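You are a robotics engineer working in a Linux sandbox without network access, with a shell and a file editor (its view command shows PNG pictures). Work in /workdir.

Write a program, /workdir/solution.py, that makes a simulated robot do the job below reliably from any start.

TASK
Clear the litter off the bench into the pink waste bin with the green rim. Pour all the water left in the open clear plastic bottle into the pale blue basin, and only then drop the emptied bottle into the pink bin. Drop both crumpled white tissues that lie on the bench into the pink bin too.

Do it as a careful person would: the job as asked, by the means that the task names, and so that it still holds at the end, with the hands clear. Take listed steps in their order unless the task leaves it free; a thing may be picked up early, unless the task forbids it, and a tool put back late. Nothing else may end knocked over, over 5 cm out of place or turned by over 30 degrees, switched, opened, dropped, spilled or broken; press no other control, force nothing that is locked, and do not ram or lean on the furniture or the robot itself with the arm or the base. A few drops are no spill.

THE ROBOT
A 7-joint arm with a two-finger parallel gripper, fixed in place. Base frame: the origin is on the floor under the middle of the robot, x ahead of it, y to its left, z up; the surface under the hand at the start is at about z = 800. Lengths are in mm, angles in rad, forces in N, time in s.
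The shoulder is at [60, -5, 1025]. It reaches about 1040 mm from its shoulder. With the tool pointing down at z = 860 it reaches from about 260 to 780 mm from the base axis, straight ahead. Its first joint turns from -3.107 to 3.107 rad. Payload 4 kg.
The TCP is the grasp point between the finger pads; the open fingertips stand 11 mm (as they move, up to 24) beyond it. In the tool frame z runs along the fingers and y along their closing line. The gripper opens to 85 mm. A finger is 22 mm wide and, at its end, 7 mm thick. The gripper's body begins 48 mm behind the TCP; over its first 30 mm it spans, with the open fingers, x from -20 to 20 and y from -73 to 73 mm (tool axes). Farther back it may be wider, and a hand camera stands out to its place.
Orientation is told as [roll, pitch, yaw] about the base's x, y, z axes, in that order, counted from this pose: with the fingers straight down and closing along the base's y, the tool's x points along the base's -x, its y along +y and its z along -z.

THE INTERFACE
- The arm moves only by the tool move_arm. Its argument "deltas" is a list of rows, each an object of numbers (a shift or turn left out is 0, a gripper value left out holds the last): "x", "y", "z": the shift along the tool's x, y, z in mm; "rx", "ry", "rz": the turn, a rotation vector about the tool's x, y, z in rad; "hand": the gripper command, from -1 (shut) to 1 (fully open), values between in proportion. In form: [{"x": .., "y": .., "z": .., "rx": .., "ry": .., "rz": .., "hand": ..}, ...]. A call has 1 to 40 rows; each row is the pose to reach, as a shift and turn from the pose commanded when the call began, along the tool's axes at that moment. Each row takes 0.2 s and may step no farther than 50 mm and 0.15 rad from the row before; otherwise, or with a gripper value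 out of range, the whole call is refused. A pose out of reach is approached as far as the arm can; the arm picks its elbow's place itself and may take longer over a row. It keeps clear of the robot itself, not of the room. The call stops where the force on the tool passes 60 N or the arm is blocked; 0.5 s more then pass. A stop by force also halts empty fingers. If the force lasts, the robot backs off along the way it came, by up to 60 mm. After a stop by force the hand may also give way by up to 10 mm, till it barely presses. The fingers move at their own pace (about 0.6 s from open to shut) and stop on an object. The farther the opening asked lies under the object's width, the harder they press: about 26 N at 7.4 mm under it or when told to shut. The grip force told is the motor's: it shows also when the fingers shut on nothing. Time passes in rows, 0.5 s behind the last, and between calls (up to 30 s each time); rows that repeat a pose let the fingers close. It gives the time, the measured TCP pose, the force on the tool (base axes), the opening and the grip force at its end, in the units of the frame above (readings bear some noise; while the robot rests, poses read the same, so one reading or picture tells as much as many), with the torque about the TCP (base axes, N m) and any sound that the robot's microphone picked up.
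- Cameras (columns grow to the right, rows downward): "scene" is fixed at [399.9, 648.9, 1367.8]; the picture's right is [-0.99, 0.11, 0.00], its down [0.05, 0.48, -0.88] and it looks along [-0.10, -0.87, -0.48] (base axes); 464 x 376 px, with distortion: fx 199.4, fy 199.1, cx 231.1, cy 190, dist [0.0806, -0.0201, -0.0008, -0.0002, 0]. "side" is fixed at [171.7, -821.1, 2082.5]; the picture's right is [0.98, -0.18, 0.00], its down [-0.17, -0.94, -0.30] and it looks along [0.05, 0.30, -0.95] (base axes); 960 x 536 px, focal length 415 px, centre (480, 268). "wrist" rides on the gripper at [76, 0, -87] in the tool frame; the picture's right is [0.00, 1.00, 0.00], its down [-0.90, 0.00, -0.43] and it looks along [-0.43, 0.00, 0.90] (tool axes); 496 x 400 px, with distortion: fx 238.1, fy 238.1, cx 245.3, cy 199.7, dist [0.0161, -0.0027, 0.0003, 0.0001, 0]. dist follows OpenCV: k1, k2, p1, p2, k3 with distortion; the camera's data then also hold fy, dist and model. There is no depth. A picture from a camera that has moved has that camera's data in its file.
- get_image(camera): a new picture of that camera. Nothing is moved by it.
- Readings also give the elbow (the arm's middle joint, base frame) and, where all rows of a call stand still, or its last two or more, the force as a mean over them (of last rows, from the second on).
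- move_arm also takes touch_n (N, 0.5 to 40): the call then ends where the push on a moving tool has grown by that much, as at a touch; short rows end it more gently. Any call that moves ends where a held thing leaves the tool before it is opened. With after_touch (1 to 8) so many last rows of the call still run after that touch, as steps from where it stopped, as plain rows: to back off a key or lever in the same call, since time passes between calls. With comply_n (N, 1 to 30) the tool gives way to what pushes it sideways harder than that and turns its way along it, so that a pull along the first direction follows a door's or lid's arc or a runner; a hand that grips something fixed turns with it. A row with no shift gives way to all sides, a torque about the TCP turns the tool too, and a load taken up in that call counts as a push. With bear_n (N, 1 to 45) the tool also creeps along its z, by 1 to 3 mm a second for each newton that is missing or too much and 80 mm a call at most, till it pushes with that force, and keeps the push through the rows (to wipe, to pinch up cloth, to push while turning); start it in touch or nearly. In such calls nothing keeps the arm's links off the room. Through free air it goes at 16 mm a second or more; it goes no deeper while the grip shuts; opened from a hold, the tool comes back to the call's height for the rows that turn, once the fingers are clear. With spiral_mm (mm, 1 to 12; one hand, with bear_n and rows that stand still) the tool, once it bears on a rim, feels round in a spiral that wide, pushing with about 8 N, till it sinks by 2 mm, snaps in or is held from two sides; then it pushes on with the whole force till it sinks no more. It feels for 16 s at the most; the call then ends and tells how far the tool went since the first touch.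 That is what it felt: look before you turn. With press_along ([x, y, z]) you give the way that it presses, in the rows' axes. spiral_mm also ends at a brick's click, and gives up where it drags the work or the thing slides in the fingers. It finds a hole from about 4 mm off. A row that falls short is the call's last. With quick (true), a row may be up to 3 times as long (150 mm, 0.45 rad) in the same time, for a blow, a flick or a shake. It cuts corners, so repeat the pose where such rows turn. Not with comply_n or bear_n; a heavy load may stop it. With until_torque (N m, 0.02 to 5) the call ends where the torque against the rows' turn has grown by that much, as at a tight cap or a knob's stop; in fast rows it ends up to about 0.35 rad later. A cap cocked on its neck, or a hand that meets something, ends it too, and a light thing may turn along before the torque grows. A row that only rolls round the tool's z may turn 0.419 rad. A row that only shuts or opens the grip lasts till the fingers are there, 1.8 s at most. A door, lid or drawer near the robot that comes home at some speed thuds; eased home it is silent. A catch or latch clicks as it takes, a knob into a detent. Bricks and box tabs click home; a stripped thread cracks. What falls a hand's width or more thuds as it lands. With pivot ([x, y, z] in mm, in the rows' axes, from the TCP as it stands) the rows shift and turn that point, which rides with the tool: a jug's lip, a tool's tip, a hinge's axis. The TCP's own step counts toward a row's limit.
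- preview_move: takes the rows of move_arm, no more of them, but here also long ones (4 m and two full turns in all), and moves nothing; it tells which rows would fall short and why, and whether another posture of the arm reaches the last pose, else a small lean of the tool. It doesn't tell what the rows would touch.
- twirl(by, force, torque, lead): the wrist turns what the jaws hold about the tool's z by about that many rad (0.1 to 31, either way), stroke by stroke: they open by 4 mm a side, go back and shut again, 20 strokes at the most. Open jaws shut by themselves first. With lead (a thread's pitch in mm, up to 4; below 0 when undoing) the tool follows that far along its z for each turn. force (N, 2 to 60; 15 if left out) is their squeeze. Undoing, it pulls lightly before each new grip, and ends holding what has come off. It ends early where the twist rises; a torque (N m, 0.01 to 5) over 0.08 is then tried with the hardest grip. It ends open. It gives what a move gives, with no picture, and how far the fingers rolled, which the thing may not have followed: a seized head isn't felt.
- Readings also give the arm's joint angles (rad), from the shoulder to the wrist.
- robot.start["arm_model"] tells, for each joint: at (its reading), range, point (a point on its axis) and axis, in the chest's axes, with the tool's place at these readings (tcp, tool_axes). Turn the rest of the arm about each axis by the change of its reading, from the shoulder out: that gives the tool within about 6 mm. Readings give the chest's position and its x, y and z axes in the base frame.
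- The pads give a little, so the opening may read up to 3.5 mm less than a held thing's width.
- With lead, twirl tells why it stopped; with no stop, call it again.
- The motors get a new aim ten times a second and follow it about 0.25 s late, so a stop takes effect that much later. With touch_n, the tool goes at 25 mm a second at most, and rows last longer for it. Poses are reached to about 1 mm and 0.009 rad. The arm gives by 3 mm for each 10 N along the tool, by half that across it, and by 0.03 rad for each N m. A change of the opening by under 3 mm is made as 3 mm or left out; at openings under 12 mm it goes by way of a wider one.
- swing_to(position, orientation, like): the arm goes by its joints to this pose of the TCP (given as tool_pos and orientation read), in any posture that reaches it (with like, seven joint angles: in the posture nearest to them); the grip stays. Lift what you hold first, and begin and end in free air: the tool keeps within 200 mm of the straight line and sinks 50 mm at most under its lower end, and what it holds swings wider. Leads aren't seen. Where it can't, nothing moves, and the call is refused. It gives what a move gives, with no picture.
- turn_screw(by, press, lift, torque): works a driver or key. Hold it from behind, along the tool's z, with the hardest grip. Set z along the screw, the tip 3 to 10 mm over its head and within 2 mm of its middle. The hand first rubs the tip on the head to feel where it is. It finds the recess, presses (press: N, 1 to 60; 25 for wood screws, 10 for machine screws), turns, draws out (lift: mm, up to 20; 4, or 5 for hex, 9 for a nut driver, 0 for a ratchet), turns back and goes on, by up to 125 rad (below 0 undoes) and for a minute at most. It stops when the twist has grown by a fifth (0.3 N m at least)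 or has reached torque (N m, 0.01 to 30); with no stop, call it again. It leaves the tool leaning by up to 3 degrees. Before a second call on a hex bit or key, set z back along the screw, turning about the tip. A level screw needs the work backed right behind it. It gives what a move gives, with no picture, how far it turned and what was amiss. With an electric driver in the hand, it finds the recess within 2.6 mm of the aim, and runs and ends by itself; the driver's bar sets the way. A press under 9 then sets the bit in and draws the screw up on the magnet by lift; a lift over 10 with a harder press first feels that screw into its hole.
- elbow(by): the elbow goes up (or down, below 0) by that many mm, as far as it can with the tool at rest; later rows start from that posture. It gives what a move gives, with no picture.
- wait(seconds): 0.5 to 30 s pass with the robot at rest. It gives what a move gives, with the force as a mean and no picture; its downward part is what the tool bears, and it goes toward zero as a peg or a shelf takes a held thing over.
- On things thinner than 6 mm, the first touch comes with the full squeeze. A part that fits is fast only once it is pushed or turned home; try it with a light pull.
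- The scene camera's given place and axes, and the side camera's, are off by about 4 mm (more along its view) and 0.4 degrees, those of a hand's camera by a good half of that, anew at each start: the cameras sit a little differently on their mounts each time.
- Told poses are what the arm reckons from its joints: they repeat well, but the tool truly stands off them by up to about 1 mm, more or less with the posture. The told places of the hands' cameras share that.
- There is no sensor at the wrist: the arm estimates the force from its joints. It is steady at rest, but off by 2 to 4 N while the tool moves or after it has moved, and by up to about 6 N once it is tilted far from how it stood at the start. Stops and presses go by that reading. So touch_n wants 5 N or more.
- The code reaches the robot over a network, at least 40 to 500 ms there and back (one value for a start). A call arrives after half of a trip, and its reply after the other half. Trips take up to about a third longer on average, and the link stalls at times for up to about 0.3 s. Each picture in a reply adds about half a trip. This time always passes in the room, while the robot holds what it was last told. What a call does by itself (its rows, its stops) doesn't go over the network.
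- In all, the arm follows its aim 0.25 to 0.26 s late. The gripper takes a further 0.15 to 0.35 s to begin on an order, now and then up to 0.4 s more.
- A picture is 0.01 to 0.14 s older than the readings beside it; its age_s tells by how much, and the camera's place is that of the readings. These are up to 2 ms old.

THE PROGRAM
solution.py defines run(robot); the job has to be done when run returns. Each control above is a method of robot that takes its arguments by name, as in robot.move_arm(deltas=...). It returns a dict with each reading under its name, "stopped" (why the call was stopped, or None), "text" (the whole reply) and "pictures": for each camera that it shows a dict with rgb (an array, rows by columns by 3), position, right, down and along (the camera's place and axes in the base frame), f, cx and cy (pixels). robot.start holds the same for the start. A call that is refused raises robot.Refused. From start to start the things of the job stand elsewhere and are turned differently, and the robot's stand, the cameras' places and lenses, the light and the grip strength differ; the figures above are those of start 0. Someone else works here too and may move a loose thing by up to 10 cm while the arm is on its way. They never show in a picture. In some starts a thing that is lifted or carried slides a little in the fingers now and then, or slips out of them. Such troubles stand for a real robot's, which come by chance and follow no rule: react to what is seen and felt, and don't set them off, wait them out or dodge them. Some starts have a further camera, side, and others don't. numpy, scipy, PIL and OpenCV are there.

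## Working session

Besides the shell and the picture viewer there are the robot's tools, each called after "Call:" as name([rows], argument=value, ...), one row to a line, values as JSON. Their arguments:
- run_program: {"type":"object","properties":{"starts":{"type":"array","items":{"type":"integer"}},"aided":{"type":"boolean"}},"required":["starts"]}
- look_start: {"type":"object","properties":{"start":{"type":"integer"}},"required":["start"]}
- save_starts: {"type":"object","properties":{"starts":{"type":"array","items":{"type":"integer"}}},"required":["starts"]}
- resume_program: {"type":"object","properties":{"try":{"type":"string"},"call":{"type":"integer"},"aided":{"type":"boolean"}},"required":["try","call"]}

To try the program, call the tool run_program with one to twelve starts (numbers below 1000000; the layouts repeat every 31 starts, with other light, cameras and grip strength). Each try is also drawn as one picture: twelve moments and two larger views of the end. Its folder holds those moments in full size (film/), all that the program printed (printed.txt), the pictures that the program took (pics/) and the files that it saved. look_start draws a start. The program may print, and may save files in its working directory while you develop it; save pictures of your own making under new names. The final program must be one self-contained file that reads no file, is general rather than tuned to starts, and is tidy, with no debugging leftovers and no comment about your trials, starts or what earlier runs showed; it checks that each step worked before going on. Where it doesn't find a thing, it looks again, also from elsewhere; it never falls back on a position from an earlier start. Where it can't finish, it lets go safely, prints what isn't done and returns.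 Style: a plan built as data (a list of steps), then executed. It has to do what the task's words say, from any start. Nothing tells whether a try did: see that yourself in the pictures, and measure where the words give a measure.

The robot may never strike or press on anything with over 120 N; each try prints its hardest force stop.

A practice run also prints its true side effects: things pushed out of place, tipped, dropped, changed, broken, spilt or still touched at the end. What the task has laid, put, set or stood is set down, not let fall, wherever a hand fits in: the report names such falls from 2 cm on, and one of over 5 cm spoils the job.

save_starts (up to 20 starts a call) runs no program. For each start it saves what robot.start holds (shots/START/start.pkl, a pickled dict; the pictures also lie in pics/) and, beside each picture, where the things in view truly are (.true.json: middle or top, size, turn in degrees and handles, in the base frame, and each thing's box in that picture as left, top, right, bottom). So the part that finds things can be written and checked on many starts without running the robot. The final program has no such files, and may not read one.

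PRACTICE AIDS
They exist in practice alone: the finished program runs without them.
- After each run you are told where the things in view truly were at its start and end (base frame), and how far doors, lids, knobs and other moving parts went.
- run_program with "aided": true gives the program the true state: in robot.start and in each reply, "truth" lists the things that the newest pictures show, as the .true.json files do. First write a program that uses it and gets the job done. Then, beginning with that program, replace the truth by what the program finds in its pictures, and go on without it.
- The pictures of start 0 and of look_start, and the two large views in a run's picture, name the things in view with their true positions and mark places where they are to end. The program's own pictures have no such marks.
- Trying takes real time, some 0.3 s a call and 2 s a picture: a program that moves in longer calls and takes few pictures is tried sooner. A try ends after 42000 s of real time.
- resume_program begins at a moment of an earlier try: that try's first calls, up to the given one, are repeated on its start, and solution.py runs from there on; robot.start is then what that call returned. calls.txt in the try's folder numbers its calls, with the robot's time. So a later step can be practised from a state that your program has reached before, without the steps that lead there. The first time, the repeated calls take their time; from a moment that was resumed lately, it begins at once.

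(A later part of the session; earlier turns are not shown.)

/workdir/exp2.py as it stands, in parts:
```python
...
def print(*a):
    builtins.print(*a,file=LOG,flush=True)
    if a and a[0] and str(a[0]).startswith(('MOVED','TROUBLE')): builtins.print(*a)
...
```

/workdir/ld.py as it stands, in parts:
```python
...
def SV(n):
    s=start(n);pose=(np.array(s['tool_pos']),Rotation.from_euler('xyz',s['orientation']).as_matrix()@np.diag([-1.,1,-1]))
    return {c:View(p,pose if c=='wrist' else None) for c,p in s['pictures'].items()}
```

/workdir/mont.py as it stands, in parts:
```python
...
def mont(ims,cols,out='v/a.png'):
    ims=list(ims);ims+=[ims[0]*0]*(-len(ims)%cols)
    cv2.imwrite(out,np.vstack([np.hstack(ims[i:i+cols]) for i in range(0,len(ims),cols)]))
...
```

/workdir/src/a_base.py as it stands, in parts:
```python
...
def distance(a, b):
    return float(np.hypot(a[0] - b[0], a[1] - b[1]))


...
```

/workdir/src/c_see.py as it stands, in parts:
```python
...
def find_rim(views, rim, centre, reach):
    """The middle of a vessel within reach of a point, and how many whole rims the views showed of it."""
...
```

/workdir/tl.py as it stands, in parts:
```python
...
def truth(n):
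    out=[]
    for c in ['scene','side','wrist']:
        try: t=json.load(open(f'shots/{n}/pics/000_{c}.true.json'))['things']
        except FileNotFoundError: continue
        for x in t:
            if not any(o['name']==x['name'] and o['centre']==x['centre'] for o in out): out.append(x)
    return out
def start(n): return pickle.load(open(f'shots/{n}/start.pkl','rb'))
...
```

```bash
cd /workdir && cat src/c_see.py src/d_plan.py
```

```text
# ---------------------------------------------------------------- seeing

class View:
    """A picture with its camera. For the hand's camera, the tool's pose and opening mask out the fingers."""

    def __init__(self, picture, pose=None, opening=FULL_OPENING):
        self.origin = np.array(picture["position"], float)
        self.axes = np.column_stack([picture["right"], picture["down"], picture["along"]])
        self.focal = np.array([picture["f"], picture.get("fy", picture["f"])])
        self.centre = np.array([picture["cx"], picture["cy"]])
        self.distortion = picture.get("dist", np.zeros(5))
        self.free = np.ones(picture["rgb"].shape[:2], np.uint8)
        self.free[[0, -1]] = self.free[:, [0, -1]] = 0
        if pose is not None:
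            self.mask_hand(pose, opening)
        rgb = cv2.GaussianBlur(picture["rgb"].astype(np.float32), (0, 0), 0.7) + 6
        lit = rgb[(self.free > 0) & (rgb.min(-1) > np.median(rgb.min(-1)))]
        grey = np.median(lit, axis=0) if len(lit) else np.ones(3, np.float32)
        self.log = np.log(rgb / grey)

    def mask_hand(self, pose, opening):
        half, tip = opening / 2, np.interp(opening, [0, 50, FULL_OPENING], [24, 22, 11])
        pad = [[x, half + y, z] for x in (-13, 13) for y in (-3, 13) for z in (-25, tip + 3)]
        links = [[x, y, z] for x in (-20, 20) for y, z in ((half - 7, tip - 38), (half + 28, tip - 42), (72, -62), (10, -62))]
        palm = [[x, y, z] for x in (0, 20) for y in (0, 32) for z in (-52, -62)]
        for part, side in itertools.product((pad, links, palm), (1, -1)):
            pixels = self.project(np.array(part) * [1, side, 1] @ pose[1].T + pose[0], widest=4.0)
            cv2.fillConvexPoly(self.free, cv2.convexHull(pixels.astype(np.int32)), 0)
        self.free = cv2.erode(self.free, disc(5))

    def project(self, points, widest=2.0):
        """Pixels of points in the base frame; far outside the picture for those not in front of the lens."""
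        x, y, z = np.moveaxis((np.asarray(points) - self.origin) @ self.axes, -1, 0)
        x, y = x / np.maximum(z, 1), y / np.maximum(z, 1)
        k1, k2, p1, p2, k3 = self.distortion
        r2 = np.minimum(x * x + y * y, widest ** 2)
        radial = 1 + r2 * (k1 + r2 * (k2 + r2 * k3))
        pixels = np.stack([x * radial + 2 * p1 * x * y + p2 * (r2 + 2 * x * x),
                           y * radial + 2 * p2 * x * y + p1 * (r2 + 2 * y * y)], -1) * self.focal + self.centre
        pixels[(z <= 1) | (r2 >= widest ** 2)] = -1000
        return pixels.astype(np.float32)

    def sample(self, points):
        """The log colour, against the picture's grey, at a table of points, and whether each one is in sight."""
        pixels = self.project(points)
        return (cv2.remap(self.log, pixels, None, cv2.INTER_LINEAR),
                cv2.remap(self.free, pixels, None, cv2.INTER_NEAREST) > 0)


class Grid:
    """A square of level ground in cells."""

    def __init__(self, centre, half, cell):
        steps = np.arange(-half, half + cell / 2, cell)
        self.cell = cell
        self.xy = np.stack(np.meshgrid(centre[0] + steps, centre[1] + steps), -1)

    def level(self, z):
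        return np.dstack([self.xy, np.full(self.xy.shape[:2], z)])

    def range_to(self, point):
        return np.linalg.norm(self.xy - point[:2], axis=-1)

    def peak(self, score):
        index = np.unravel_index(np.argmax(score), score.shape)
        return self.xy[index], float(score[index])


def disc(radius):
    return cv2.getStructuringElement(cv2.MORPH_ELLIPSE, (2 * int(radius) + 1,) * 2)


def band(inner, outer, cell):
    """A filter that takes the mean over a ring."""
    radii = Grid((0, 0), cell * np.ceil(outer / cell), cell).range_to(np.zeros(2))
    ring = np.clip(np.minimum(radii - inner, outer - radii) / cell + 0.5, 0, 1)
    return ring / ring.sum()


def is_pink(log):
    red, green, blue = np.moveaxis(log, -1, 0)
    return (red - green > 0.35) & (blue - green > 0.05) & (red - blue > 0.1)


def is_green(log):
    red, green, blue = np.moveaxis(log, -1, 0)
    return (green - blue > 0.15) & (green - red > -0.1)


def is_pale_blue(log):
    red, green, blue = np.moveaxis(log, -1, 0)
    return (blue - red > 0.13) & (blue - red < 0.95) & (green - red > 0.08) & (blue - green > -0.03)


# A vessel's opening: its height and radius, the colour within it and the colour of the ring round it.
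Rim = namedtuple("Rim", "z radius within around")
BIN_RIM = Rim(BENCH_Z + 244, 120.0, is_pink, is_green)
BASIN_RIM = Rim(BENCH_Z + 119, 185.0, is_pale_blue, lambda log: ~is_pale_blue(log))


def find_rim(views, rim, centre, reach):
    """The middle of a vessel within reach of a point, and how many whole rims the views showed of it."""
    grid = Grid(centre, reach + rim.radius + 20, 4.0)
    inner, outer = band(rim.radius - 15, rim.radius, grid.cell), band(rim.radius, rim.radius + 15, grid.cell)
    score = np.zeros(grid.xy.shape[:2])
    for view in views:
        if view.origin[2] > rim.z + 60:
            log, seen = view.sample(grid.level(rim.z))
            within, around = (rim.within(log) & seen).astype(float), (rim.around(log) & seen).astype(float)
            score += (cv2.filter2D(within - around, -1, inner) + cv2.filter2D(around - within, -1, outer)) / 2
    return grid.peak(np.where(grid.range_to(centre) <= reach, score, -1))


def patches(mask, least):
    """The mask without its patches of fewer cells than that."""
    _, labels, stats, _ = cv2.connectedComponentsWithStats(mask.astype(np.uint8))
    return (stats[:, cv2.CC_STAT_AREA] >= least)[labels] & (labels > 0)


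def not_grey(log):
    return (np.ptp(log, axis=-1) > 0.2) | (log.max(-1) < -1.1)


def bench_top(views, grid):
    """The cells of the bare, grey bench, with whatever small things lie on it."""
    votes = np.zeros(grid.xy.shape[:2])
    for view in views:
        log, seen = view.sample(grid.level(BENCH_Z))
        odd = cv2.morphologyEx((not_grey(log) & seen).astype(np.uint8), cv2.MORPH_CLOSE, disc(18 / grid.cell))
        votes += seen * np.where(patches(odd, (110 / grid.cell) ** 2), -0.9, 1.0)
    wide = cv2.morphologyEx((votes > 0).astype(np.uint8), cv2.MORPH_OPEN, disc(45 / grid.cell))
    _, labels, stats, _ = cv2.connectedComponentsWithStats(wide)
    return labels == 1 + np.argmax(stats[1:, cv2.CC_STAT_AREA]) if wide.any() else wide > 0


def outline_contrast(view, pairs):
    """How much darker a bottle's outline is just inside than just outside, and how much of it is in sight.

    Each pair holds an inner and an outer table of points; pairs that face each other count with the weaker one.
    """
    total = count = 0
    for facing in pairs:
        steps, seen = [], True
        for inner, outer in facing:
            (log_in, seen_in), (log_out, seen_out) = view.sample(inner), view.sample(outer)
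            steps.append(np.clip(log_out[..., 0] - log_in[..., 0], -0.2, 0.35))
            seen = seen & seen_in & seen_out
        total = total + seen * (np.min(steps, axis=0) + np.mean(steps, axis=0)) / 2
        count = count + seen
    return total / np.maximum(count, 1), count / len(pairs)


def standing_outline(view, grid, depth):
    foot = grid.level(BENCH_Z)
    ahead = (foot - view.origin) * [1, 1, 0]
    ahead /= np.linalg.norm(ahead, axis=-1, keepdims=True) + 1e-6
    aside = np.cross(UP, ahead)
    pairs = []
    for height, angle in [(h, 0.0) for h in (10, 25, 40, 55, 70, 85, 100, 114, 126, 150)] + [(5, 0.6), (5, 1.0), (5, 1.4)]:
        radius = np.interp(height, *BOTTLE.T)
        outwards = [side * np.cos(angle) * aside - np.sin(angle) * ahead for side in (1, -1)]
        pairs.append([[foot + height * UP + (radius + d) * out for d in (-depth, depth)] for out in outwards])
    return pairs


def bottle_score(views, grid, depth):
    """The outline's contrast for a bottle standing in each cell, as a mean over the views that show the cell."""
    total = weight = 0
    for view in views:
        contrast, share = outline_contrast(view, standing_outline(view, grid, depth))
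        share = share * (share > 0.5)
        total, weight = total + contrast * share, weight + share
    return total / np.maximum(weight, min(len(views), 1.5))


def find_bottle(views, grid, allowed):
    """Where the bottle stands among the allowed cells, and the contrast of its outline."""
    rough, contrast = grid.peak(np.where(allowed, bottle_score(views, grid, 7.0), -1))
    fine = Grid(rough, 10, 1.0)
    return fine.peak(bottle_score(views, fine, 7.0) + bottle_score(views, fine, 3.5))[0], contrast


Litter = namedtuple("Litter", "strength centre across length width")


def find_tissues(views, grid, allowed):
    """Crumpled paper among the allowed cells, known by its dark creases and its lack of colour; the plainest first."""
    total = count = np.zeros(grid.xy.shape[:2], np.float32)
    for view in views:
        log, seen = view.sample(grid.level(BENCH_Z + 10))
        coloured = patches(not_grey(log) & seen, 500 / grid.cell ** 2)
        usable = seen & ~(cv2.dilate(coloured.astype(np.uint8), disc(14 / grid.cell)) > 0)
        creases = cv2.morphologyEx(log.mean(-1), cv2.MORPH_BLACKHAT, disc(8 / grid.cell))
        total, count = total + usable * np.clip(creases - 0.035, 0, 0.1), count + usable
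    creases = total / np.maximum(count, 1) * (cv2.erode(allowed.astype(np.uint8), disc(8 / grid.cell)) > 0)
    number, labels = cv2.connectedComponents((cv2.GaussianBlur(creases, (0, 0), 9 / grid.cell) > 0.003).astype(np.uint8))
    found = []
    for label in range(1, number):
        cells = (labels == label) & (creases > 0.008)
        if cells.sum() >= 10:
            weights = np.sqrt(creases[cells])
            spread, directions = np.linalg.eigh(np.cov(grid.xy[cells].T, aweights=weights))
            own = grid.xy[cells] @ directions
            low, high = np.percentile(own, [3, 97], axis=0)
            found.append(Litter(float(creases[cells].sum() * grid.cell ** 2), directions @ (low + high) / 2,
                                float(np.arctan2(directions[1, 0], directions[0, 0])), *(high - low)[::-1]))
    return sorted(found, key=lambda litter: -litter.strength)


# ---------------------------------------------------------------- planning

GRIP_HEIGHT = 76.0      # where the bottle is held, over its foot
STAND_OFF = 80.0        # how far from the bottle the hand stops for a close look
CARRY_Z = 1070.0        # the held bottle clears the basin's rim
POUR_Z = 1025.0
SAFE_Z = 1150.0         # the fingers clear everything on the bench
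OVER_BIN_Z = 1175.0
DROP_Z = 1010.0
MIN_ROOM = 10.0
NOTHING = np.zeros((0, 4))


class Planner:
    """Picks poses and ways with room to spare, from where things were last seen."""

    def __init__(self, model):
        self.model = model
        self.bin = self.basin = self.bottle = None
        self.load = NOTHING

    def room(self, joints, pose=None, past_bottle=True):
        """The least gap round the arm in a posture; a joint near its limit counts as a small gap."""
        if joints is None:
            return -np.inf
        place, axes, elbow, wrist = self.model.forward(joints)
        if pose is not None:
            place, axes = pose
        hand = np.vstack([HAND, self.load])
        hand = np.column_stack([hand[:, :3] @ axes.T + place, hand[:, 3]])
        balls = np.vstack([hand, [[*(wrist + (elbow - wrist) * t), 55] for t in (0.25, 0.5, 0.75, 1)]])
        out, z, size = np.hypot(*(balls[:, :2] - self.model.shoulder[:2]).T), balls[:, 2], balls[:, 3]
        column = np.hypot(out, np.maximum(z - self.model.shoulder[2] - 60, 0)) - size - 60
        shelf = np.maximum(700 - out, 1400 - z) - size
        bench = (z - size)[6:len(HAND)] - BENCH_Z
        gaps = [200 * self.model.slack(joints), column[:len(hand)].min(), shelf.min(), bench.min()]
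        things = [(self.bin, BIN), (self.basin, BASIN), (self.bottle if past_bottle else None, BOTTLE)]
        return min(gaps + [gap_to(balls, centre, shape) for centre, shape in things if centre is not None])

    def room_along(self, poses, side, past_bottle=True):
        """The least gap along straight lines through the poses, with the wrist bent to one side."""
        least, last = np.inf, None
        for pose in [poses[0], *fill_in(poses, 50.0, 0.3)]:
            joints = self.model.posture(*pose, side)
            least = min(least, self.room(joints, pose, past_bottle))
            if least < 0 or last is not None and np.abs(joints - last).max() > 1.2:
                return -np.inf
            least, last = min(least, 100 * abs(joints[5])), joints
        return least

    def route(self, joints, start, goal, side):
        """Straight up, over by the joints and straight down: the two upper poses and the second one's posture."""
        options = []
        for top in (0.0, 1000.0, 1080.0, SAFE_Z, SAFE_Z + 80):
            first, second = [(at(place, max(place[2], top)), axes) for place, axes in (start, goal)]
            begin = joints if top <= start[0][2] else self.model.posture(*first, 1 if joints[5] >= 0 else -1)
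            end = self.model.posture(*second, side)
            if begin is None or end is None or min(map(self.model.slack, (begin, end))) < 0.03:
                continue
            way = [begin + (end - begin) * t for t in np.linspace(0, 1, 16)]
            lowest = min(self.model.forward(q)[0][2] for q in way)
            room = min(self.room(q) for q in way)
            options.append((min(room, 60) + 0.1 * min(lowest - SAFE_Z, 0) - 0.001 * top, room, first, second, end))
        options = [o for o in options if o[1] >= MIN_ROOM]
        return max(options, key=lambda o: o[0])[2:] if options else None

    def bottle_grasp(self):
        """Azimuth, dip and wrist side of a grasp on the standing bottle from which it can be poured."""
        options = []
        for dip, offset, side in itertools.product(np.radians([20, 28]), np.radians(range(-130, 131, 10)), (1, -1)):
            azimuth = self.model.azimuth(self.bottle) + offset
            hover, before, grasp, lifted = self.bottle_poses(azimuth, dip)
            room = self.room_along([hover, before, grasp, lifted], side, past_bottle=False)
            if room >= MIN_ROOM:
                options.append((min(room, 70) - 150 * dip - 8 * abs(offset - 0.7), azimuth, dip, side))
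        for _, azimuth, dip, side in sorted(options, reverse=True):
            if self.pouring(self.bottle_poses(azimuth, dip)[3], side, dip):
                return azimuth, dip, side
        raise Trouble("there is no room to take the bottle from its side")

    def bottle_poses(self, azimuth, dip):
        axes, place = attitude(azimuth, dip), at(self.bottle, BENCH_Z + GRIP_HEIGHT)
        before = place - STAND_OFF * axes[:, 2]
        return [(p, axes) for p in (at(before, CARRY_Z), before, place, at(place, CARRY_Z))]

    def carry_poses(self, start, goal, inward=0.0):
        """From one pose to another with the wrist going round the shoulder, bowed inward; any rise comes early."""
        hand = self.model.lengths[2]
        wrists = [place - hand * axes[:, 2] for place, axes in (start, goal)]
        a0, a1 = map(self.model.azimuth, wrists)
        r0, r1 = (distance(wrist, self.model.shoulder) for wrist in wrists)
        poses = []
        for t in np.linspace(0, 1, 9):
            axes = start[1] @ turn(t * turn_between(start[1], goal[1]))
            wrist = self.model.around(a0 + t * wrap(a1 - a0), r0 + t * (r1 - r0) - inward * np.sin(np.pi * t), 0)
            poses.append((at(wrist + hand * axes[:, 2], np.interp(t, [0, 0.375], [start[0][2], goal[0][2]])), axes))
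        return poses

    def pour_pose(self, azimuth, dip, sense, roll):
        """The pose at which the bottle, rolled so far, pours into the middle of the basin."""
        mouth = (BOTTLE[-1, 0] - GRIP_HEIGHT) * np.array([np.cos(dip), 0, -np.sin(dip)])
        level = np.interp(roll, [np.pi / 2, np.pi], [dip, np.radians(6)])
        spout = attitude(azimuth, level, sense * max(roll, np.pi / 2)) @ mouth
        z = np.interp(roll, [0, np.pi / 3], [CARRY_Z, POUR_Z])
        return at(self.basin - 1.35 * spout[:2], z), attitude(azimuth, level, sense * roll)

    def pouring(self, start, side, dip):
        """Azimuth and sense of roll for pouring, coming from a pose with the bottle upright; None without room."""
        options = []
        for offset, sense in itertools.product(np.radians(range(-60, 61, 15)), (1, -1)):
            azimuth = self.model.azimuth(self.basin) + offset
            pour = [self.pour_pose(azimuth, dip, sense, roll) for roll in np.radians([0, 60, 90, 130, 170])]
            room = self.room_along(self.carry_poses(start, pour[0]) + pour[1:], side, past_bottle=False)
            if room >= MIN_ROOM:
                options.append((min(room, 60) - 10 * abs(offset), azimuth, sense))
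        return max(options)[1:] if options else None

    def pinch(self, place, across, opening):
        """Poses (above, near, at) for taking a lying thing from above, the fingers closing along an azimuth."""
        options = []
        leans = [(0.0, 0.0)] + list(itertools.product((0.2, 0.4, 0.6), np.radians(range(0, 360, 45))))
        for (lean, towards), skew, flip in itertools.product(leans, (0, -0.35, 0.35, -0.8, 0.8), (1, -1)):
            penalty = 60 * lean + 25 * abs(skew)
            if options and 45 - penalty <= max(o[0] for o in options):
                continue
            axes = turn(lean * heading(towards)) @ attitude(across + skew + flip * np.pi / 2, np.pi / 2)
            tips = [[x, s * (w / 2 + 7), out] for x in (-11, 11) for s in (-1, 1) for w, out in ((0, 24), (opening, 19))]
            grasp = at(place, place[2] + 2.5 - (np.array(tips) @ axes[2]).min())
            near = grasp - 110 * axes[:, 2]
            for shift in (0.0, 50.0):
                away = at(near[:2] - self.bin, 0) / distance(near, self.bin)
                poses = [(p, axes) for p in (at(near + shift * away, SAFE_Z - 50), near + 0.4 * shift * away, grasp)]
                room = self.room_along(poses, 1)
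                if room >= MIN_ROOM:
                    options.append((min(room, 45) - penalty - 0.05 * shift, len(options), poses))
        if not options:
            raise Trouble("there is no room for the hand beside it")
        return max(options)[2]

    def to_bin(self, start, side):
        """The way from a pose to one over the bin from which the hand can go down into it."""
        options = []
        dips, offsets, rolls = np.radians([50, 65, 80]), np.radians(range(-90, 91, 30)), np.radians(range(-135, 136, 45))
        for dip, offset, roll in itertools.product(dips, offsets, rolls):
            axes = attitude(self.model.azimuth(self.bin) + offset, dip, roll)
            twist = np.linalg.norm(turn_between(start[1], axes))
            options.append((twist - 1.5 * dip, len(options), axes))
        reach = distance(start[0], self.model.shoulder) + distance(self.bin, self.model.shoulder)
        inward = np.clip(reach / 2 - 430, 0, 0.25 * distance(start[0], self.bin))
        for least in (42.0, 25.0, MIN_ROOM):
            for _, _, axes in sorted(options):
                above, within = (at(self.bin, OVER_BIN_Z), axes), (at(self.bin, DROP_Z), axes)
                if self.room_along([above, within], side) >= least:
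                    for bow in (inward, 0.0):
                        way = self.carry_poses(start, above, bow)
                        if self.room_along(way, side) >= least:
                            return way
        raise Trouble("there is no way to the bin")
```

```bash
cd /workdir && cat exp2.py; for f in tl.py data.py ld.py mont.py ev2.py t_b.py t_t.py; do echo "#### $f"; cat $f; done; ls runs shots | head -120; nproc
```

```text
import json,builtins
LOG=open('out.txt','w')
def print(*a):
    builtins.print(*a,file=LOG,flush=True)
    if a and a[0] and str(a[0]).startswith(('MOVED','TROUBLE')): builtins.print(*a)
np.set_printoptions(precision=2,suppress=True,linewidth=200)
class Spy:
    def __init__(s,r):
        s.r=r;s.start=r.start;s.Refused=r.Refused;s.truth=r.start.get('truth',[]);s.n=0;s.tag='';s.log=open('log.jsonl','w')
    def __getattr__(s,k):
        f=getattr(s.r,k)
        def g(**kw):
            o=f(**kw);s.n+=1
            if k=='get_image':
                s.truth=o.get('truth',[])
                s.log.write(json.dumps(dict(n=s.n,tag=s.tag,truth=s.truth,text=o['text'],pos=list(map(float,o['pictures'][kw['camera']]['position']))))+'\n');s.log.flush()
            else:
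                extra=[l for l in o['text'].split('\n') if l.split(':')[0] not in ('time','tool_pos','orientation','force','ft_torque','gripper_width','finger_force','joint angles','elbow','chest position','chest axes','mean force',"joints allow a turn about the tool's z of") and not l.startswith('truth')]
                print(s.n,s.tag,k[:5],o['time'],o['tool_pos'],np.array(o['joint angles']),np.array(kw['like']) if 'like' in kw else '',o['gripper_width'],o['finger_force'],o['stopped'] or '',extra or '')
            return o
        return g
def run(robot):
    robot=Spy(robot);arm=Arm(robot);K=arm.model;P=Planner(K)
    known={}
    def look(tag):
        robot.tag=tag;arm.look();note()
    def note():
        for t in robot.truth:
            key=t['name']
            if 'tissue' in key: continue
            if key in known and distance(known[key]['centre'],t['centre'])>8 and 'bottle' not in key: print('MOVED',key,known[key]['centre'],t['centre'])
            known[key]=t
        P.bin=np.array(known['pink waste bin']['centre'][:2]);P.basin=np.array(known['pale blue basin']['centre'][:2])
    bottle=lambda:known['empty water bottle']
    def travel(pose,side):
        r=P.route(arm.joints,arm.pose,pose,side)
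        first,second,end=r
        if first[0][2]>arm.place[2]+2: arm.move(first)
        arm.swing(*second,end)
        if second[0][2]>pose[0][2]+2: arm.move(pose)
    note();P.bottle=np.array(bottle()['centre'][:2])
    tis=[t for t in robot.truth if 'tissue' in t['name']]
    a1,a0=K.azimuth(P.bin),K.azimuth(P.basin)
    for k,az in enumerate((a1,(a0+a1)/2-.15,a0-.3)):
        travel((K.around(az,440,1220),attitude(az,np.radians(90),2.85)),1);look('survey')
    for k in range(3):
        P.bottle=np.array(bottle()['centre'][:2])
        az,dip,side=P.bottle_grasp();hover,before,grasp,lifted=P.bottle_poses(az,dip)
        travel(hover,side);look('hover')
        if distance(bottle()['centre'],P.bottle)>10: print('MOVED bottle hover',P.bottle,bottle());continue
        arm.move(before);look('before')
        if distance(bottle()['centre'],P.bottle)>10: print('MOVED bottle before',P.bottle,bottle());continue
        break
    arm.move(grasp,step=20);look('between');print(bottle())
    arm.grip(44);P.bottle=None
    try:
        arm.move(lifted,step=20);look('lifted');print(bottle(),arm.place)
        paz,sense=P.pouring(arm.pose,side,dip)
        arm.move(*P.carry_poses(arm.pose,P.pour_pose(paz,dip,sense,0))[1:],step=25);look('overbasin');print(bottle(),arm.place)
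        rolls=list(range(6,60,6))+list(range(60,124,2))+list(range(124,171,5))
        print(arm.rows([P.pour_pose(paz,dip,sense,r) for r in np.radians(rolls)]));look('inverted');print(bottle(),arm.place)
        arm.wait(2)
        arm.move(*[P.pour_pose(paz,dip,sense,r) for r in np.radians([130,90,60,0])]);look('upright');print(bottle(),arm.place)
        P.load=np.array([[*(attitude(0,dip).T@UP*h),25] for h in (-55,0,60)])
        w=P.to_bin(arm.pose,side);arm.move(*w[1:]);above=w[-1];look('binbottle');print(bottle(),arm.place)
        arm.move((at(P.bin,DROP_Z),above[1]));arm.grip(85);arm.move(above);look('binned')
    except Trouble as e:
        print('TROUBLE',e);look('trouble');print(bottle(),arm.place);arm.wait(2);look('trouble');print(bottle(),arm.place);arm.grip(85)
    P.load=NOTHING
    for k,az in enumerate((a1-.1,a0-.2)):
        travel((K.around(az,440,1120),attitude(az,np.radians(90),2.85)),1);look('survey2')
    for t in tis:
      try:
        for k in range(3):
            C=np.array(t['corners'])[:,:2];d=np.linalg.svd(C-C.mean(0))[2][1]
            above,near,grasp=P.pinch(at(t['centre'],800),np.arctan2(d[1],d[0]),70)
            travel(above,1);arm.grip(70);look('tabove');arm.move(near);look('tnear')
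            t2=min([x for x in robot.truth if 'tissue' in x['name']],key=lambda x:distance(x['centre'],t['centre']))
            if distance(t2['centre'],t['centre'])<10: break
            print('MOVED tissue',t['centre'],t2['centre']);t=t2
        arm.move(grasp,step=20);arm.grip(0);arm.move(near,above);look('theld')
        w=P.to_bin(arm.pose,1);arm.move(*w[1:]);above=w[-1];look('tbin');arm.move((at(P.bin,DROP_Z),above[1]));arm.grip(85);arm.move(above);look('tbinned')
      except Trouble as e:
        print('TROUBLE',e);look('trouble');print([x['centre'] for x in robot.truth if 'tissue' in x['name']],arm.place);arm.grip(85)
    arm.grip(0);look('shut');arm.grip(85)
#### tl.py
import pickle,json,glob,numpy as np
def truth(n):
    out=[]
    for c in ['scene','side','wrist']:
        try: t=json.load(open(f'shots/{n}/pics/000_{c}.true.json'))['things']
        except FileNotFoundError: continue
        for x in t:
            if not any(o['name']==x['name'] and o['centre']==x['centre'] for o in out): out.append(x)
    return out
def start(n): return pickle.load(open(f'shots/{n}/start.pkl','rb'))
import cv2
def proj(c,P):
    P=np.asarray(P,float)-c['position']
    x=P@np.array(c['right']);y=P@np.array(c['down']);z=P@np.array(c['along'])
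    x=x/z;y=y/z
    k1,k2,p1,p2,k3=c.get('dist',np.zeros(5))
    r2=x*x+y*y;k=1+k1*r2+k2*r2*r2+k3*r2**3
    xd=x*k+2*p1*x*y+p2*(r2+2*x*x);yd=y*k+p1*(r2+2*y*y)+2*p2*x*y
    return np.stack([c['f']*xd+c['cx'],c.get('fy',c['f'])*yd+c['cy']],-1)
def ortho(c,z,x0,x1,y0,y1,res):
    X,Y=np.meshgrid(np.arange(x0,x1,res),np.arange(y1,y0,-res))
    uv=proj(c,np.stack([X,Y,X*0+z],-1)).astype(np.float32)
    return cv2.remap(c['rgb'][:,:,::-1].copy(),uv[...,0],uv[...,1],cv2.INTER_LINEAR)
def ray(c,uv):
    K=np.array([[c['f'],0,c['cx']],[0,c.get('fy',c['f']),c['cy']],[0,0,1]])
    p=cv2.undistortPoints(np.array(uv,float).reshape(-1,1,2),K,np.array(c.get('dist',np.zeros(5)),float)).reshape(-1,2)
    return p[:,:1]*c['right']+p[:,1:]*c['down']+c['along']
#### data.py
import json,glob,cv2,numpy as np,re,os
from scipy.spatial.transform import Rotation
def load(d):
    L=[json.loads(l) for l in open(d+'/log.jsonl')]
    F=[f for f in sorted(glob.glob(d+'/pics/*.png')) if not os.path.basename(f).startswith('000_')]
    out=[]
    for l,f in zip(L,F):
        c=json.load(open(f[:-4]+'.json'))
        for k in ('position','right','down','along','dist'):
            if k in c: c[k]=np.array(c[k],float)
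        assert np.allclose(c['position'],l['pos'],atol=.2),(f,l['pos'])
        c['rgb']=cv2.imread(f)[:,:,::-1].copy();l['pic']=c;l['file']=f;l['run']=d.split('/')[-1]
        l['cam']=f.split('_')[-1][:-4]
        c0=json.load(open(f[:-4]+'.json'))
        M=np.column_stack([c['right'],c['down'],c['along']]);T=np.column_stack([[0,1,0],[-.9018,0,-.4321],[-.4321,0,.9018]])
        R=M@T.T;l['pose']=(c['position']-R@[76,0,-87],R)
        out.append(l)
    return out
def shots(pat,*tags):
    return [l for d in sorted(glob.glob('runs/'+pat)) if os.path.exists(d+'/log.jsonl') for l in load(d) if not tags or l['tag'] in tags]
#### ld.py
from tl import *;from data import *;from mont import *
import time
exec(''.join(open(f).read() for f in sorted(glob.glob('src/[a-d]_*.py'))))
np.set_printoptions(precision=2,suppress=True,linewidth=200)
OPEN=dict(tabove=70,tnear=70,theld=2,tbin=2,shut=0,lifted=47,overbasin=47,inverted=47,inverted2=47,upright=47,binbottle=47)
def V(s): return View(s['pic'],s['pose'] if s['cam']=='wrist' else None,s.get('width',OPEN.get(s['tag'],85)))
def tr(s,k): return [np.array(t['centre']) for t in s['truth'] if k in t['name']]
def SV(n):
    s=start(n);pose=(np.array(s['tool_pos']),Rotation.from_euler('xyz',s['orientation']).as_matrix()@np.diag([-1.,1,-1]))
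    return {c:View(p,pose if c=='wrist' else None) for c,p in s['pictures'].items()}
#### mont.py
import sys,cv2,numpy as np,glob
def mont(ims,cols,out='v/a.png'):
    ims=list(ims);ims+=[ims[0]*0]*(-len(ims)%cols)
    cv2.imwrite(out,np.vstack([np.hstack(ims[i:i+cols]) for i in range(0,len(ims),cols)]))
if __name__=='__main__':
    d=sys.argv[1];cols=int(sys.argv[2]);w=int(sys.argv[3]);ims=[]
    for k in sys.argv[4:]:
        f=sorted(glob.glob(f'{d}/pics/{int(k):03d}_*.png'))[-1]
        im=cv2.resize(cv2.imread(f),(w,w*400//496),interpolation=cv2.INTER_AREA);cv2.putText(im,k,(3,18),0,.6,(0,0,255),2);ims.append(im)
    mont(ims,cols)
#### ev2.py
from tl import *
import time
exec(open('src/a_base.py').read()+open('src/b_arm.py').read()+open('src/d_plan.py').read())
np.set_printoptions(precision=2,suppress=True,linewidth=200)
for n in range(31):
    K=Kinematics(start(n));T=truth(n); g=lambda k:[np.array(t['centre'][:2]) for t in T if k in t['name']]
    P=Planner(K);P.bottle,P.basin,P.bin=g('bottle')[0],g('basin')[0],g('bin')[0]
    t0=time.time()
    az,dip,side=P.bottle_grasp();ps=P.bottle_poses(az,dip);paz,sense=P.pouring(ps[3],side,dip)
    q=K.posture(*ps[2],side)
    assert np.linalg.norm(K.forward(q)[0]-ps[2][0])<15 and np.linalg.norm(turn_between(K.forward(q)[1],ps[2][1]))<.01
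    s=f"{n} da {np.degrees(az-K.azimuth(P.bottle)):.0f} dip {np.degrees(dip):.0f} side {side} room {P.room_along(ps,side,False):.0f} q {q[4:]} pour {np.degrees(paz-K.azimuth(P.basin)):.0f} {sense} {K.posture(*P.pour_pose(paz,dip,sense,0),side)[4:]} {K.posture(*P.pour_pose(paz,dip,sense,2.97),side)[4:]} {time.time()-t0:.1f}s"
    P.bottle=None;t0=time.time();P.load=np.array([[*(attitude(0,dip).T@UP*h),25] for h in (-55,0,60)])
    w=P.to_bin(P.pour_pose(paz,dip,sense,0),side);s=f"{n} {side} bin {P.room_along(w,side):.0f} dip {np.degrees(np.arcsin(-w[-1][1][2,2])):.0f} {K.posture(*w[-1],side)}";P.load=NOTHING
    for t in T:
        if 'tissue' in t['name']:
            C=np.array(t['corners'])[:,:2];d=np.linalg.svd(C-C.mean(0))[2][1]
            ps=P.pinch(at(t['centre'],800),np.arctan2(d[1],d[0]),70)
            w=P.to_bin(ps[0],1);s+=f" | {P.room_along(w,1):.0f} {K.posture(*w[-1],1)[4:]}"
            0 and f" | {P.room_along(ps,1):.0f} lean {np.degrees(np.arccos(-ps[0][1][2,2])):.0f} sh {distance(ps[0][0],ps[2][0]):.0f}"
    print(s,f"{time.time()-t0:.1f}s")
#### t_b.py
from ld import *
ims=[]
def test(name,vs,b,bi,ba):
    t0=time.time();g=Grid((60,0),780,6.);bench=bench_top(vs,g)
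    ok=bench&(g.range_to(np.array([60,0]))<780)&(g.range_to(bi)>110)&(g.range_to(ba)>160)
    c,sc=find_bottle(vs,g,ok);m=bottle_score(vs,g,7.)
    c2,s2=g.peak(np.where(ok&(g.range_to(b)>60),m,-1))
    print(name,f'err {distance(c,b):.0f} sc {sc:.2f} next {s2:.2f} {c2} {time.time()-t0:.1f}s')
    im=cv2.cvtColor(np.clip(m*900,0,255).astype(np.uint8),cv2.COLOR_GRAY2BGR);im[~ok,2]=np.maximum(im[~ok,2],90);ims.append(im)
for d in sorted(glob.glob('runs/00[45]*')):
    S=[s for s in load(d) if s['tag']=='survey'];G=lambda k:[x for s in S for x in tr(s,k)][0]
    test(d[5:],[V(s) for s in S],G('bottle'),G('bin'),G('basin'))
for tag in ('hover','before','between'):
    o=[]
    for s in shots('00[45]*',tag):
        b=tr(s,'bottle')[0];g=Grid(b[:2]+[2,-1.5],140,4.);v=V(s);ok=g.range_to(v.origin)>45
        c,sc=find_bottle([v],g,ok);d=b[:2]-v.origin[:2];d/=np.linalg.norm(d);e=c-b[:2]
        o.append(f'{e@d:.0f},{e[1]*d[0]-e[0]*d[1]:.0f}/{sc:.2f}/{g.peak(np.where(ok&(g.range_to(b)>50),bottle_score([v],g,7.),-1))[1]:.2f}')
    print(tag,*o)
mont(ims,5)
#### t_t.py
from ld import *
import sys
def rep(name,vs,g,ok,T):
    o=[]
    for f in find_tissues(vs,g,ok)[:5]:
        t=min(T,key=lambda t:distance(t['centre'],f.centre));e=f.centre-t['centre'][:2]
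        if np.hypot(*e)<50:
            C=np.array(t['corners'])[:,:2];d=np.linalg.svd(C-C.mean(0))[2]
            o.append(f'[{f.strength:.0f} e{e@d[0]:.0f},{e@d[1]:.0f} a{np.degrees(wrap(2*(f.across-np.arctan2(d[1,1],d[1,0])))/2):.0f} {f.length:.0f}x{f.width:.0f}]')
        elif f.strength>3: o.append(f'X{f.strength:.0f}@{f.centre.round()} {f.length:.0f}x{f.width:.0f}')
    print(name,*o)
for d in sorted(glob.glob('runs/'+sys.argv[1])):
    L=load(d)
    for tag in ('survey','survey2'):
        S=[s for s in L if s['tag']==tag]
        if not S: continue
        G=lambda k:[x for s in S for x in tr(s,k)][0];T=[t for s in S for t in s['truth'] if 'tissue' in t['name']]
        vs=[V(s) for s in S];g=Grid((60,0),780,2.);r=g.range_to(np.array([60,0]))
        ok=bench_top(vs,g)&(r<780)&(r>170)&(g.range_to(G('bin'))>100)&(g.range_to(G('basin'))>150)
        if tag=='survey': ok&=g.range_to(G('bottle'))>100
        rep(d[5:]+tag,vs,g,ok,T)
    for s in L:
        if s['tag'] in ('tabove','tnear'):
            T=[t for t in s['truth'] if 'tissue' in t['name']];t=min(T,key=lambda t:distance(t['centre'],s['pose'][0]))
            g=Grid(t['centre'][:2],200,2.);vs=[V(s)];rep('   '+s['tag'],vs,g,bench_top(vs,g),T)
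runs:
003_start0
004_start10
004_start13
004_start28
004_start5
005_start10
005_start13
005_start28
005_start38
005_start5
005_start58

shots:
0
1
10
100
101
102
103
104
105
106
107
108
109
11
110
111
112
113
114
115
116
117
118
119
12
120
121
122
123
124
125
126
127
128
129
13
130
131
132
133
134
135
136
137
138
139
14
15
16
17
18
19
2
20
21
22
23
24
25
26
27
28
29
3
30
4
5
6
7
8
9
2
```

```bash
cd /workdir && cat > t_s.py <<'EOF'
from ld import *
ims=[]
for n in list(range(31))+list(range(100,140)):
    vs=SV(n);T=truth(n);s=start(n)
    o=f'{n} '
    for k,rim in (('bin',BIN_RIM),('basin',BASIN_RIM)):
        t=[x for x in T if k in x['name']][0]['centre']
        for cam in ('scene','side'):
            if cam in vs:
                c,sc=find_rim([vs[cam]],rim,np.array([60,0]),1000)
                o+=f'| {k} {cam} {distance(c,t):.0f}/{sc:.2f} '
    im=s['pictures']['wrist']['rgb'].astype(np.float32);g=im.mean(-1)
    o+=f" noise {np.median(np.abs(g-cv2.medianBlur(g,3))):.2f} {np.std((g-cv2.GaussianBlur(g,(0,0),1))[20:120,20:400]):.2f} med {np.median(im.reshape(-1,3),0)}"
    print(o)
    if n>=100:
        im=cv2.resize(s['pictures']['scene']['rgb'][:,:,::-1],(232,188),interpolation=cv2.INTER_AREA);cv2.putText(im,str(n),(3,18),0,.6,(0,0,255),2);ims.append(im)
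mont(ims,8)
EOF
python3 t_s.py
```

```text
0 | bin scene 4/0.55 | bin side 4/0.81 | basin scene 36/0.38 | basin side 3/0.86  noise 0.67 3.28 med [183. 177. 138.]
1 | bin scene 14/0.61 | bin side 4/0.81 | basin scene 41/0.45 | basin side 3/0.91  noise 0.33 4.53 med [146. 155. 137.]
2 | bin scene 3/0.73 | bin side 7/0.80 | basin scene 3/0.91 | basin side 7/0.92  noise 0.67 2.12 med [112. 110.  90.]
3 | bin scene 23/0.54 | bin side 8/0.82 | basin scene 57/0.43 | basin side 4/0.92  noise 0.33 2.06 med [140. 142. 115.]
4 | bin scene 20/0.61 | bin side 4/0.82 | basin scene 51/0.40 | basin side 4/0.90  noise 0.67 2.28 med [139. 136. 113.]
5 | bin scene 5/0.75 | bin side 2/0.79 | basin scene 5/0.91 | basin side 1/0.92  noise 0.33 2.83 med [108. 128. 118.]
6 | bin scene 56/0.45 | bin side 2/0.79 | basin scene 71/0.27 | basin side 3/0.89  noise 0.33 5.39 med [144. 158. 129.]
7 | bin scene 11/0.64 | bin side 1/0.74 | basin scene 11/0.79 | basin side 4/0.87  noise 0.67 3.05 med [139. 146. 132.]
8 | bin scene 7/0.58 | bin side 6/0.79 | basin scene 55/0.33 | basin side 4/0.90  noise 0.33 3.04 med [113. 115.  89.]
9 | bin scene 7/0.72 | bin side 4/0.80 | basin scene 6/0.85 | basin side 6/0.89  noise 0.33 2.57 med [128. 127. 102.]
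10 | bin scene 20/0.53 | bin side 2/0.82 | basin scene 57/0.37 | basin side 3/0.90  noise 0.33 2.48 med [198. 194. 157.]
11 | bin scene 12/0.60 | bin side 4/0.77 | basin scene 55/0.45 | basin side 11/0.73  noise 0.33 3.38 med [160. 169. 150.]
12 | bin scene 18/0.56 | bin side 6/0.82 | basin scene 66/0.33 | basin side 8/0.91  noise 0.33 4.86 med [147. 156. 122.]
13 | bin scene 8/0.71 | bin side 4/0.79 | basin scene 11/0.74 | basin side 7/0.91  noise 0.67 2.83 med [133. 144. 118.]
14 | bin scene 4/0.75 | bin side 8/0.77 | basin scene 6/0.79 | basin side 12/0.88  noise 1.00 4.32 med [ 97. 103.  79.]
15 | bin scene 4/0.77 | bin side 9/0.81 | basin scene 7/0.78 | basin side 9/0.89  noise 0.33 3.49 med [132. 138. 110.]
16 | bin scene 12/0.54 | bin side 6/0.78 | basin scene 48/0.37 | basin side 10/0.91  noise 0.67 4.98 med [135. 136.  99.]
17 | bin scene 4/0.81 | bin side 8/0.79 | basin scene 3/0.66 | basin side 4/0.91  noise 0.67 3.23 med [135. 145. 116.]
18 | bin scene 6/0.71 | bin side 3/0.80 | basin scene 1/0.76 | basin side 3/0.91  noise 0.33 3.39 med [136. 145. 122.]
19 | bin scene 9/0.61 | bin side 3/0.77 | basin scene 27/0.39 | basin side 5/0.92  noise 0.33 1.50 med [145. 131. 102.]
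20 | bin scene 9/0.60 | bin side 2/0.81 | basin scene 12/0.51 | basin side 1/0.93  noise 0.33 5.45 med [135. 142. 107.]
21 | bin scene 5/0.77 | bin side 5/0.79 | basin scene 8/0.89 | basin side 4/0.90  noise 0.67 5.25 med [120. 124. 106.]
22 | bin scene 4/0.61 | bin side 6/0.81 | basin scene 29/0.33 | basin side 7/0.91  noise 0.33 2.05 med [129. 124. 104.]
23 | bin scene 15/0.47 | bin side 2/0.82 | basin scene 16/0.65 | basin side 0/0.92  noise 0.67 3.88 med [147. 151. 122.]
24 | bin scene 1/0.76 | bin side 4/0.82 | basin scene 4/0.82 | basin side 4/0.90  noise 0.33 4.19 med [132. 133. 107.]
25 | bin scene 8/0.59 | bin side 4/0.81 | basin scene 38/0.43 | basin side 10/0.89  noise 0.33 5.45 med [136. 141. 107.]
26 | bin scene 6/0.60 | bin side 7/0.79 | basin scene 44/0.45 | basin side 4/0.89  noise 0.33 3.81 med [161. 156. 126.]
27 | bin scene 3/0.79 | bin side 6/0.80 | basin scene 5/0.62 | basin side 2/0.88  noise 0.33 2.73 med [147. 136. 115.]
28 | bin scene 8/0.68 | bin side 4/0.79 | basin scene 2/0.85 | basin side 7/0.90  noise 0.33 3.98 med [134. 140. 124.]
29 | bin scene 11/0.66 | bin side 0/0.81 | basin scene 11/0.89 | basin side 2/0.92  noise 0.33 1.57 med [128. 119.  94.]
30 | bin scene 6/0.56 | bin side 3/0.81 | basin scene 5/0.66 | basin side 4/0.88  noise 0.67 3.32 med [159. 166. 159.]
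100 | bin scene 7/0.67 | bin side 9/0.81 | basin scene 4/0.88 | basin side 11/0.91  noise 1.00 4.25 med [152. 171. 142.]
101 | bin scene 1/0.45 | bin side 5/0.77 | basin scene 22/0.38 | basin side 3/0.88  noise 0.33 3.13 med [152. 158. 126.]
102 | bin scene 8/0.65 | bin side 2/0.83 | basin scene 4/0.87 | basin side 4/0.90  noise 0.67 3.23 med [125. 134. 118.]
103 | bin scene 9/0.71 | bin side 11/0.60 | basin scene 6/0.89 | basin side 9/0.89  noise 0.67 3.33 med [147. 143. 113.]
104 | bin scene 9/0.77 | bin side 8/0.82 | basin scene 22/0.58 | basin side 11/0.88  noise 0.67 3.07 med [145. 159. 152.]
105 | bin scene 10/0.53 | bin side 7/0.81 | basin scene 45/0.41 | basin side 4/0.89  noise 0.33 1.56 med [144. 134. 106.]
106 | bin scene 4/0.78 | bin side 6/0.82 | basin scene 10/0.84 | basin side 7/0.90  noise 1.00 3.11 med [122. 131. 105.]
107 | bin scene 5/0.69 | bin side 5/0.83 | basin scene 7/0.88 | basin side 5/0.89  noise 0.33 2.50 med [120. 124. 109.]
108 | bin scene 5/0.66 | bin side 2/0.55 | basin scene 6/0.86 | basin side 2/0.89  noise 0.33 2.68 med [116. 120.  99.]
109 | bin scene 9/0.50 | bin side 3/0.79 | basin scene 22/0.35 | basin side 4/0.90  noise 0.33 2.28 med [134. 136. 125.]
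110 | bin scene 7/0.80 | bin side 2/0.85 | basin scene 5/0.58 | basin side 3/0.86  noise 0.33 2.00 med [114. 117.  99.]
111 | bin scene 3/0.74 | bin side 3/0.82 | basin scene 3/0.91 | basin side 8/0.90  noise 0.33 3.73 med [135. 150. 127.]
112 | bin scene 40/0.47 | bin side 7/0.80 | basin scene 39/0.25 | basin side 3/0.89  noise 0.33 2.75 med [158. 144. 119.]
113 | bin scene 15/0.63 | bin side 6/0.79 | basin scene 9/0.84 | basin side 3/0.89  noise 1.00 3.16 med [127. 134. 108.]
114 | bin scene 13/0.41 | bin side 9/0.77 | basin scene 53/0.33 | basin side 7/0.87  noise 0.67 5.86 med [136. 139. 111.]
115 | bin scene 17/0.57 | bin side 2/0.80 | basin scene 41/0.41 | basin side 6/0.89  noise 0.33 3.10 med [157.5 153.  124. ]
116 | bin scene 22/0.62 | bin side 2/0.79 | basin scene 14/0.81 | basin side 6/0.89  noise 0.33 4.01 med [150. 159. 136.]
117 | bin scene 1/0.74 | bin side 8/0.79 | basin scene 5/0.89 | basin side 5/0.91  noise 0.67 2.05 med [128. 129. 113.]
118 | bin scene 19/0.59 | bin side 2/0.79 | basin scene 50/0.37 | basin side 4/0.90  noise 0.33 5.09 med [138. 145. 108.]
119 | bin scene 12/0.58 | bin side 4/0.84 | basin scene 33/0.45 | basin side 6/0.90  noise 0.33 2.96 med [140. 145. 116.]
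120 | bin scene 22/0.49 | bin side 6/0.80 | basin scene 41/0.21 | basin side 4/0.88  noise 1.00 4.08 med [120. 132. 115.]
121 | bin scene 23/0.55 | bin side 8/0.77 | basin scene 85/0.36 | basin side 7/0.54  noise 0.33 4.18 med [146. 177. 189.]
122 | bin scene 4/0.75 | bin side 0/0.79 | basin scene 7/0.89 | basin side 4/0.90  noise 1.00 3.98 med [107. 126. 110.]
123 | bin scene 12/0.67 | bin side 3/0.80 | basin scene 48/0.44 | basin side 8/0.65  noise 0.67 3.26 med [160. 161. 142.]
124 | bin scene 13/0.69 | bin side 7/0.77 | basin scene 7/0.91 | basin side 3/0.92  noise 0.33 2.46 med [123. 121.  94.]
125 | bin scene 1/0.75 | bin side 11/0.79 | basin scene 9/0.69 | basin side 7/0.89  noise 0.33 4.39 med [136. 149. 122.]
126 | bin scene 6/0.57 | bin side 1/0.81 | basin scene 35/0.31 | basin side 1/0.92  noise 0.67 1.88 med [111.  99.  80.]
127 | bin scene 19/0.53 | bin side 3/0.82 | basin scene 47/0.42 | basin side 4/0.89  noise 0.33 2.84 med [116. 131. 117.]
128 | bin scene 0/0.73 | bin side 6/0.84 | basin scene 7/0.60 | basin side 7/0.59  noise 0.67 4.69 med [114. 133. 115.]
129 | bin scene 2/0.72 | bin side 4/0.79 | basin scene 5/0.84 | basin side 3/0.91  noise 0.67 2.27 med [112. 127. 102.]
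130 | bin scene 10/0.78 | bin side 4/0.82 | basin scene 5/0.82 | basin side 6/0.91  noise 0.67 4.24 med [189. 211. 173.]
131 | bin scene 20/0.54 | bin side 4/0.60 | basin scene 51/0.27 | basin side 4/0.89  noise 1.00 5.12 med [164. 159. 121.]
132 | bin scene 17/0.60 | bin side 3/0.80 | basin scene 9/0.30 | basin side 8/0.88  noise 0.33 4.23 med [125. 118.  88.]
133 | bin scene 2/0.78 | bin side 8/0.79 | basin scene 8/0.89 | basin side 13/0.86  noise 0.33 2.84 med [101. 120. 100.]
134 | bin scene 4/0.72 | bin side 2/0.78 | basin scene 9/0.63 | basin side 5/0.88  noise 0.67 2.38 med [156. 146. 120.]
135 | bin scene 9/0.72 | bin side 3/0.82 | basin scene 8/0.54 | basin side 4/0.90  noise 1.00 5.62 med [169. 168. 135.]
136 | bin scene 2/0.55 | bin side 2/0.79 | basin scene 29/0.42 | basin side 5/0.89  noise 1.00 4.61 med [142. 140. 113.]
137 | bin scene 4/0.71 | bin side 8/0.79 | basin scene 7/0.63 | basin side 6/0.91  noise 0.33 1.64 med [128. 121. 107.]
138 | bin scene 13/0.66 | bin side 5/0.81 | basin scene 5/0.89 | basin side 6/0.91  noise 0.33 1.56 med [134. 122.  95.]
139 | bin scene 13/0.57 | bin side 7/0.77 | basin scene 5/0.44 | basin side 7/0.71  noise 1.00 3.39 med [106. 121. 109.]
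```

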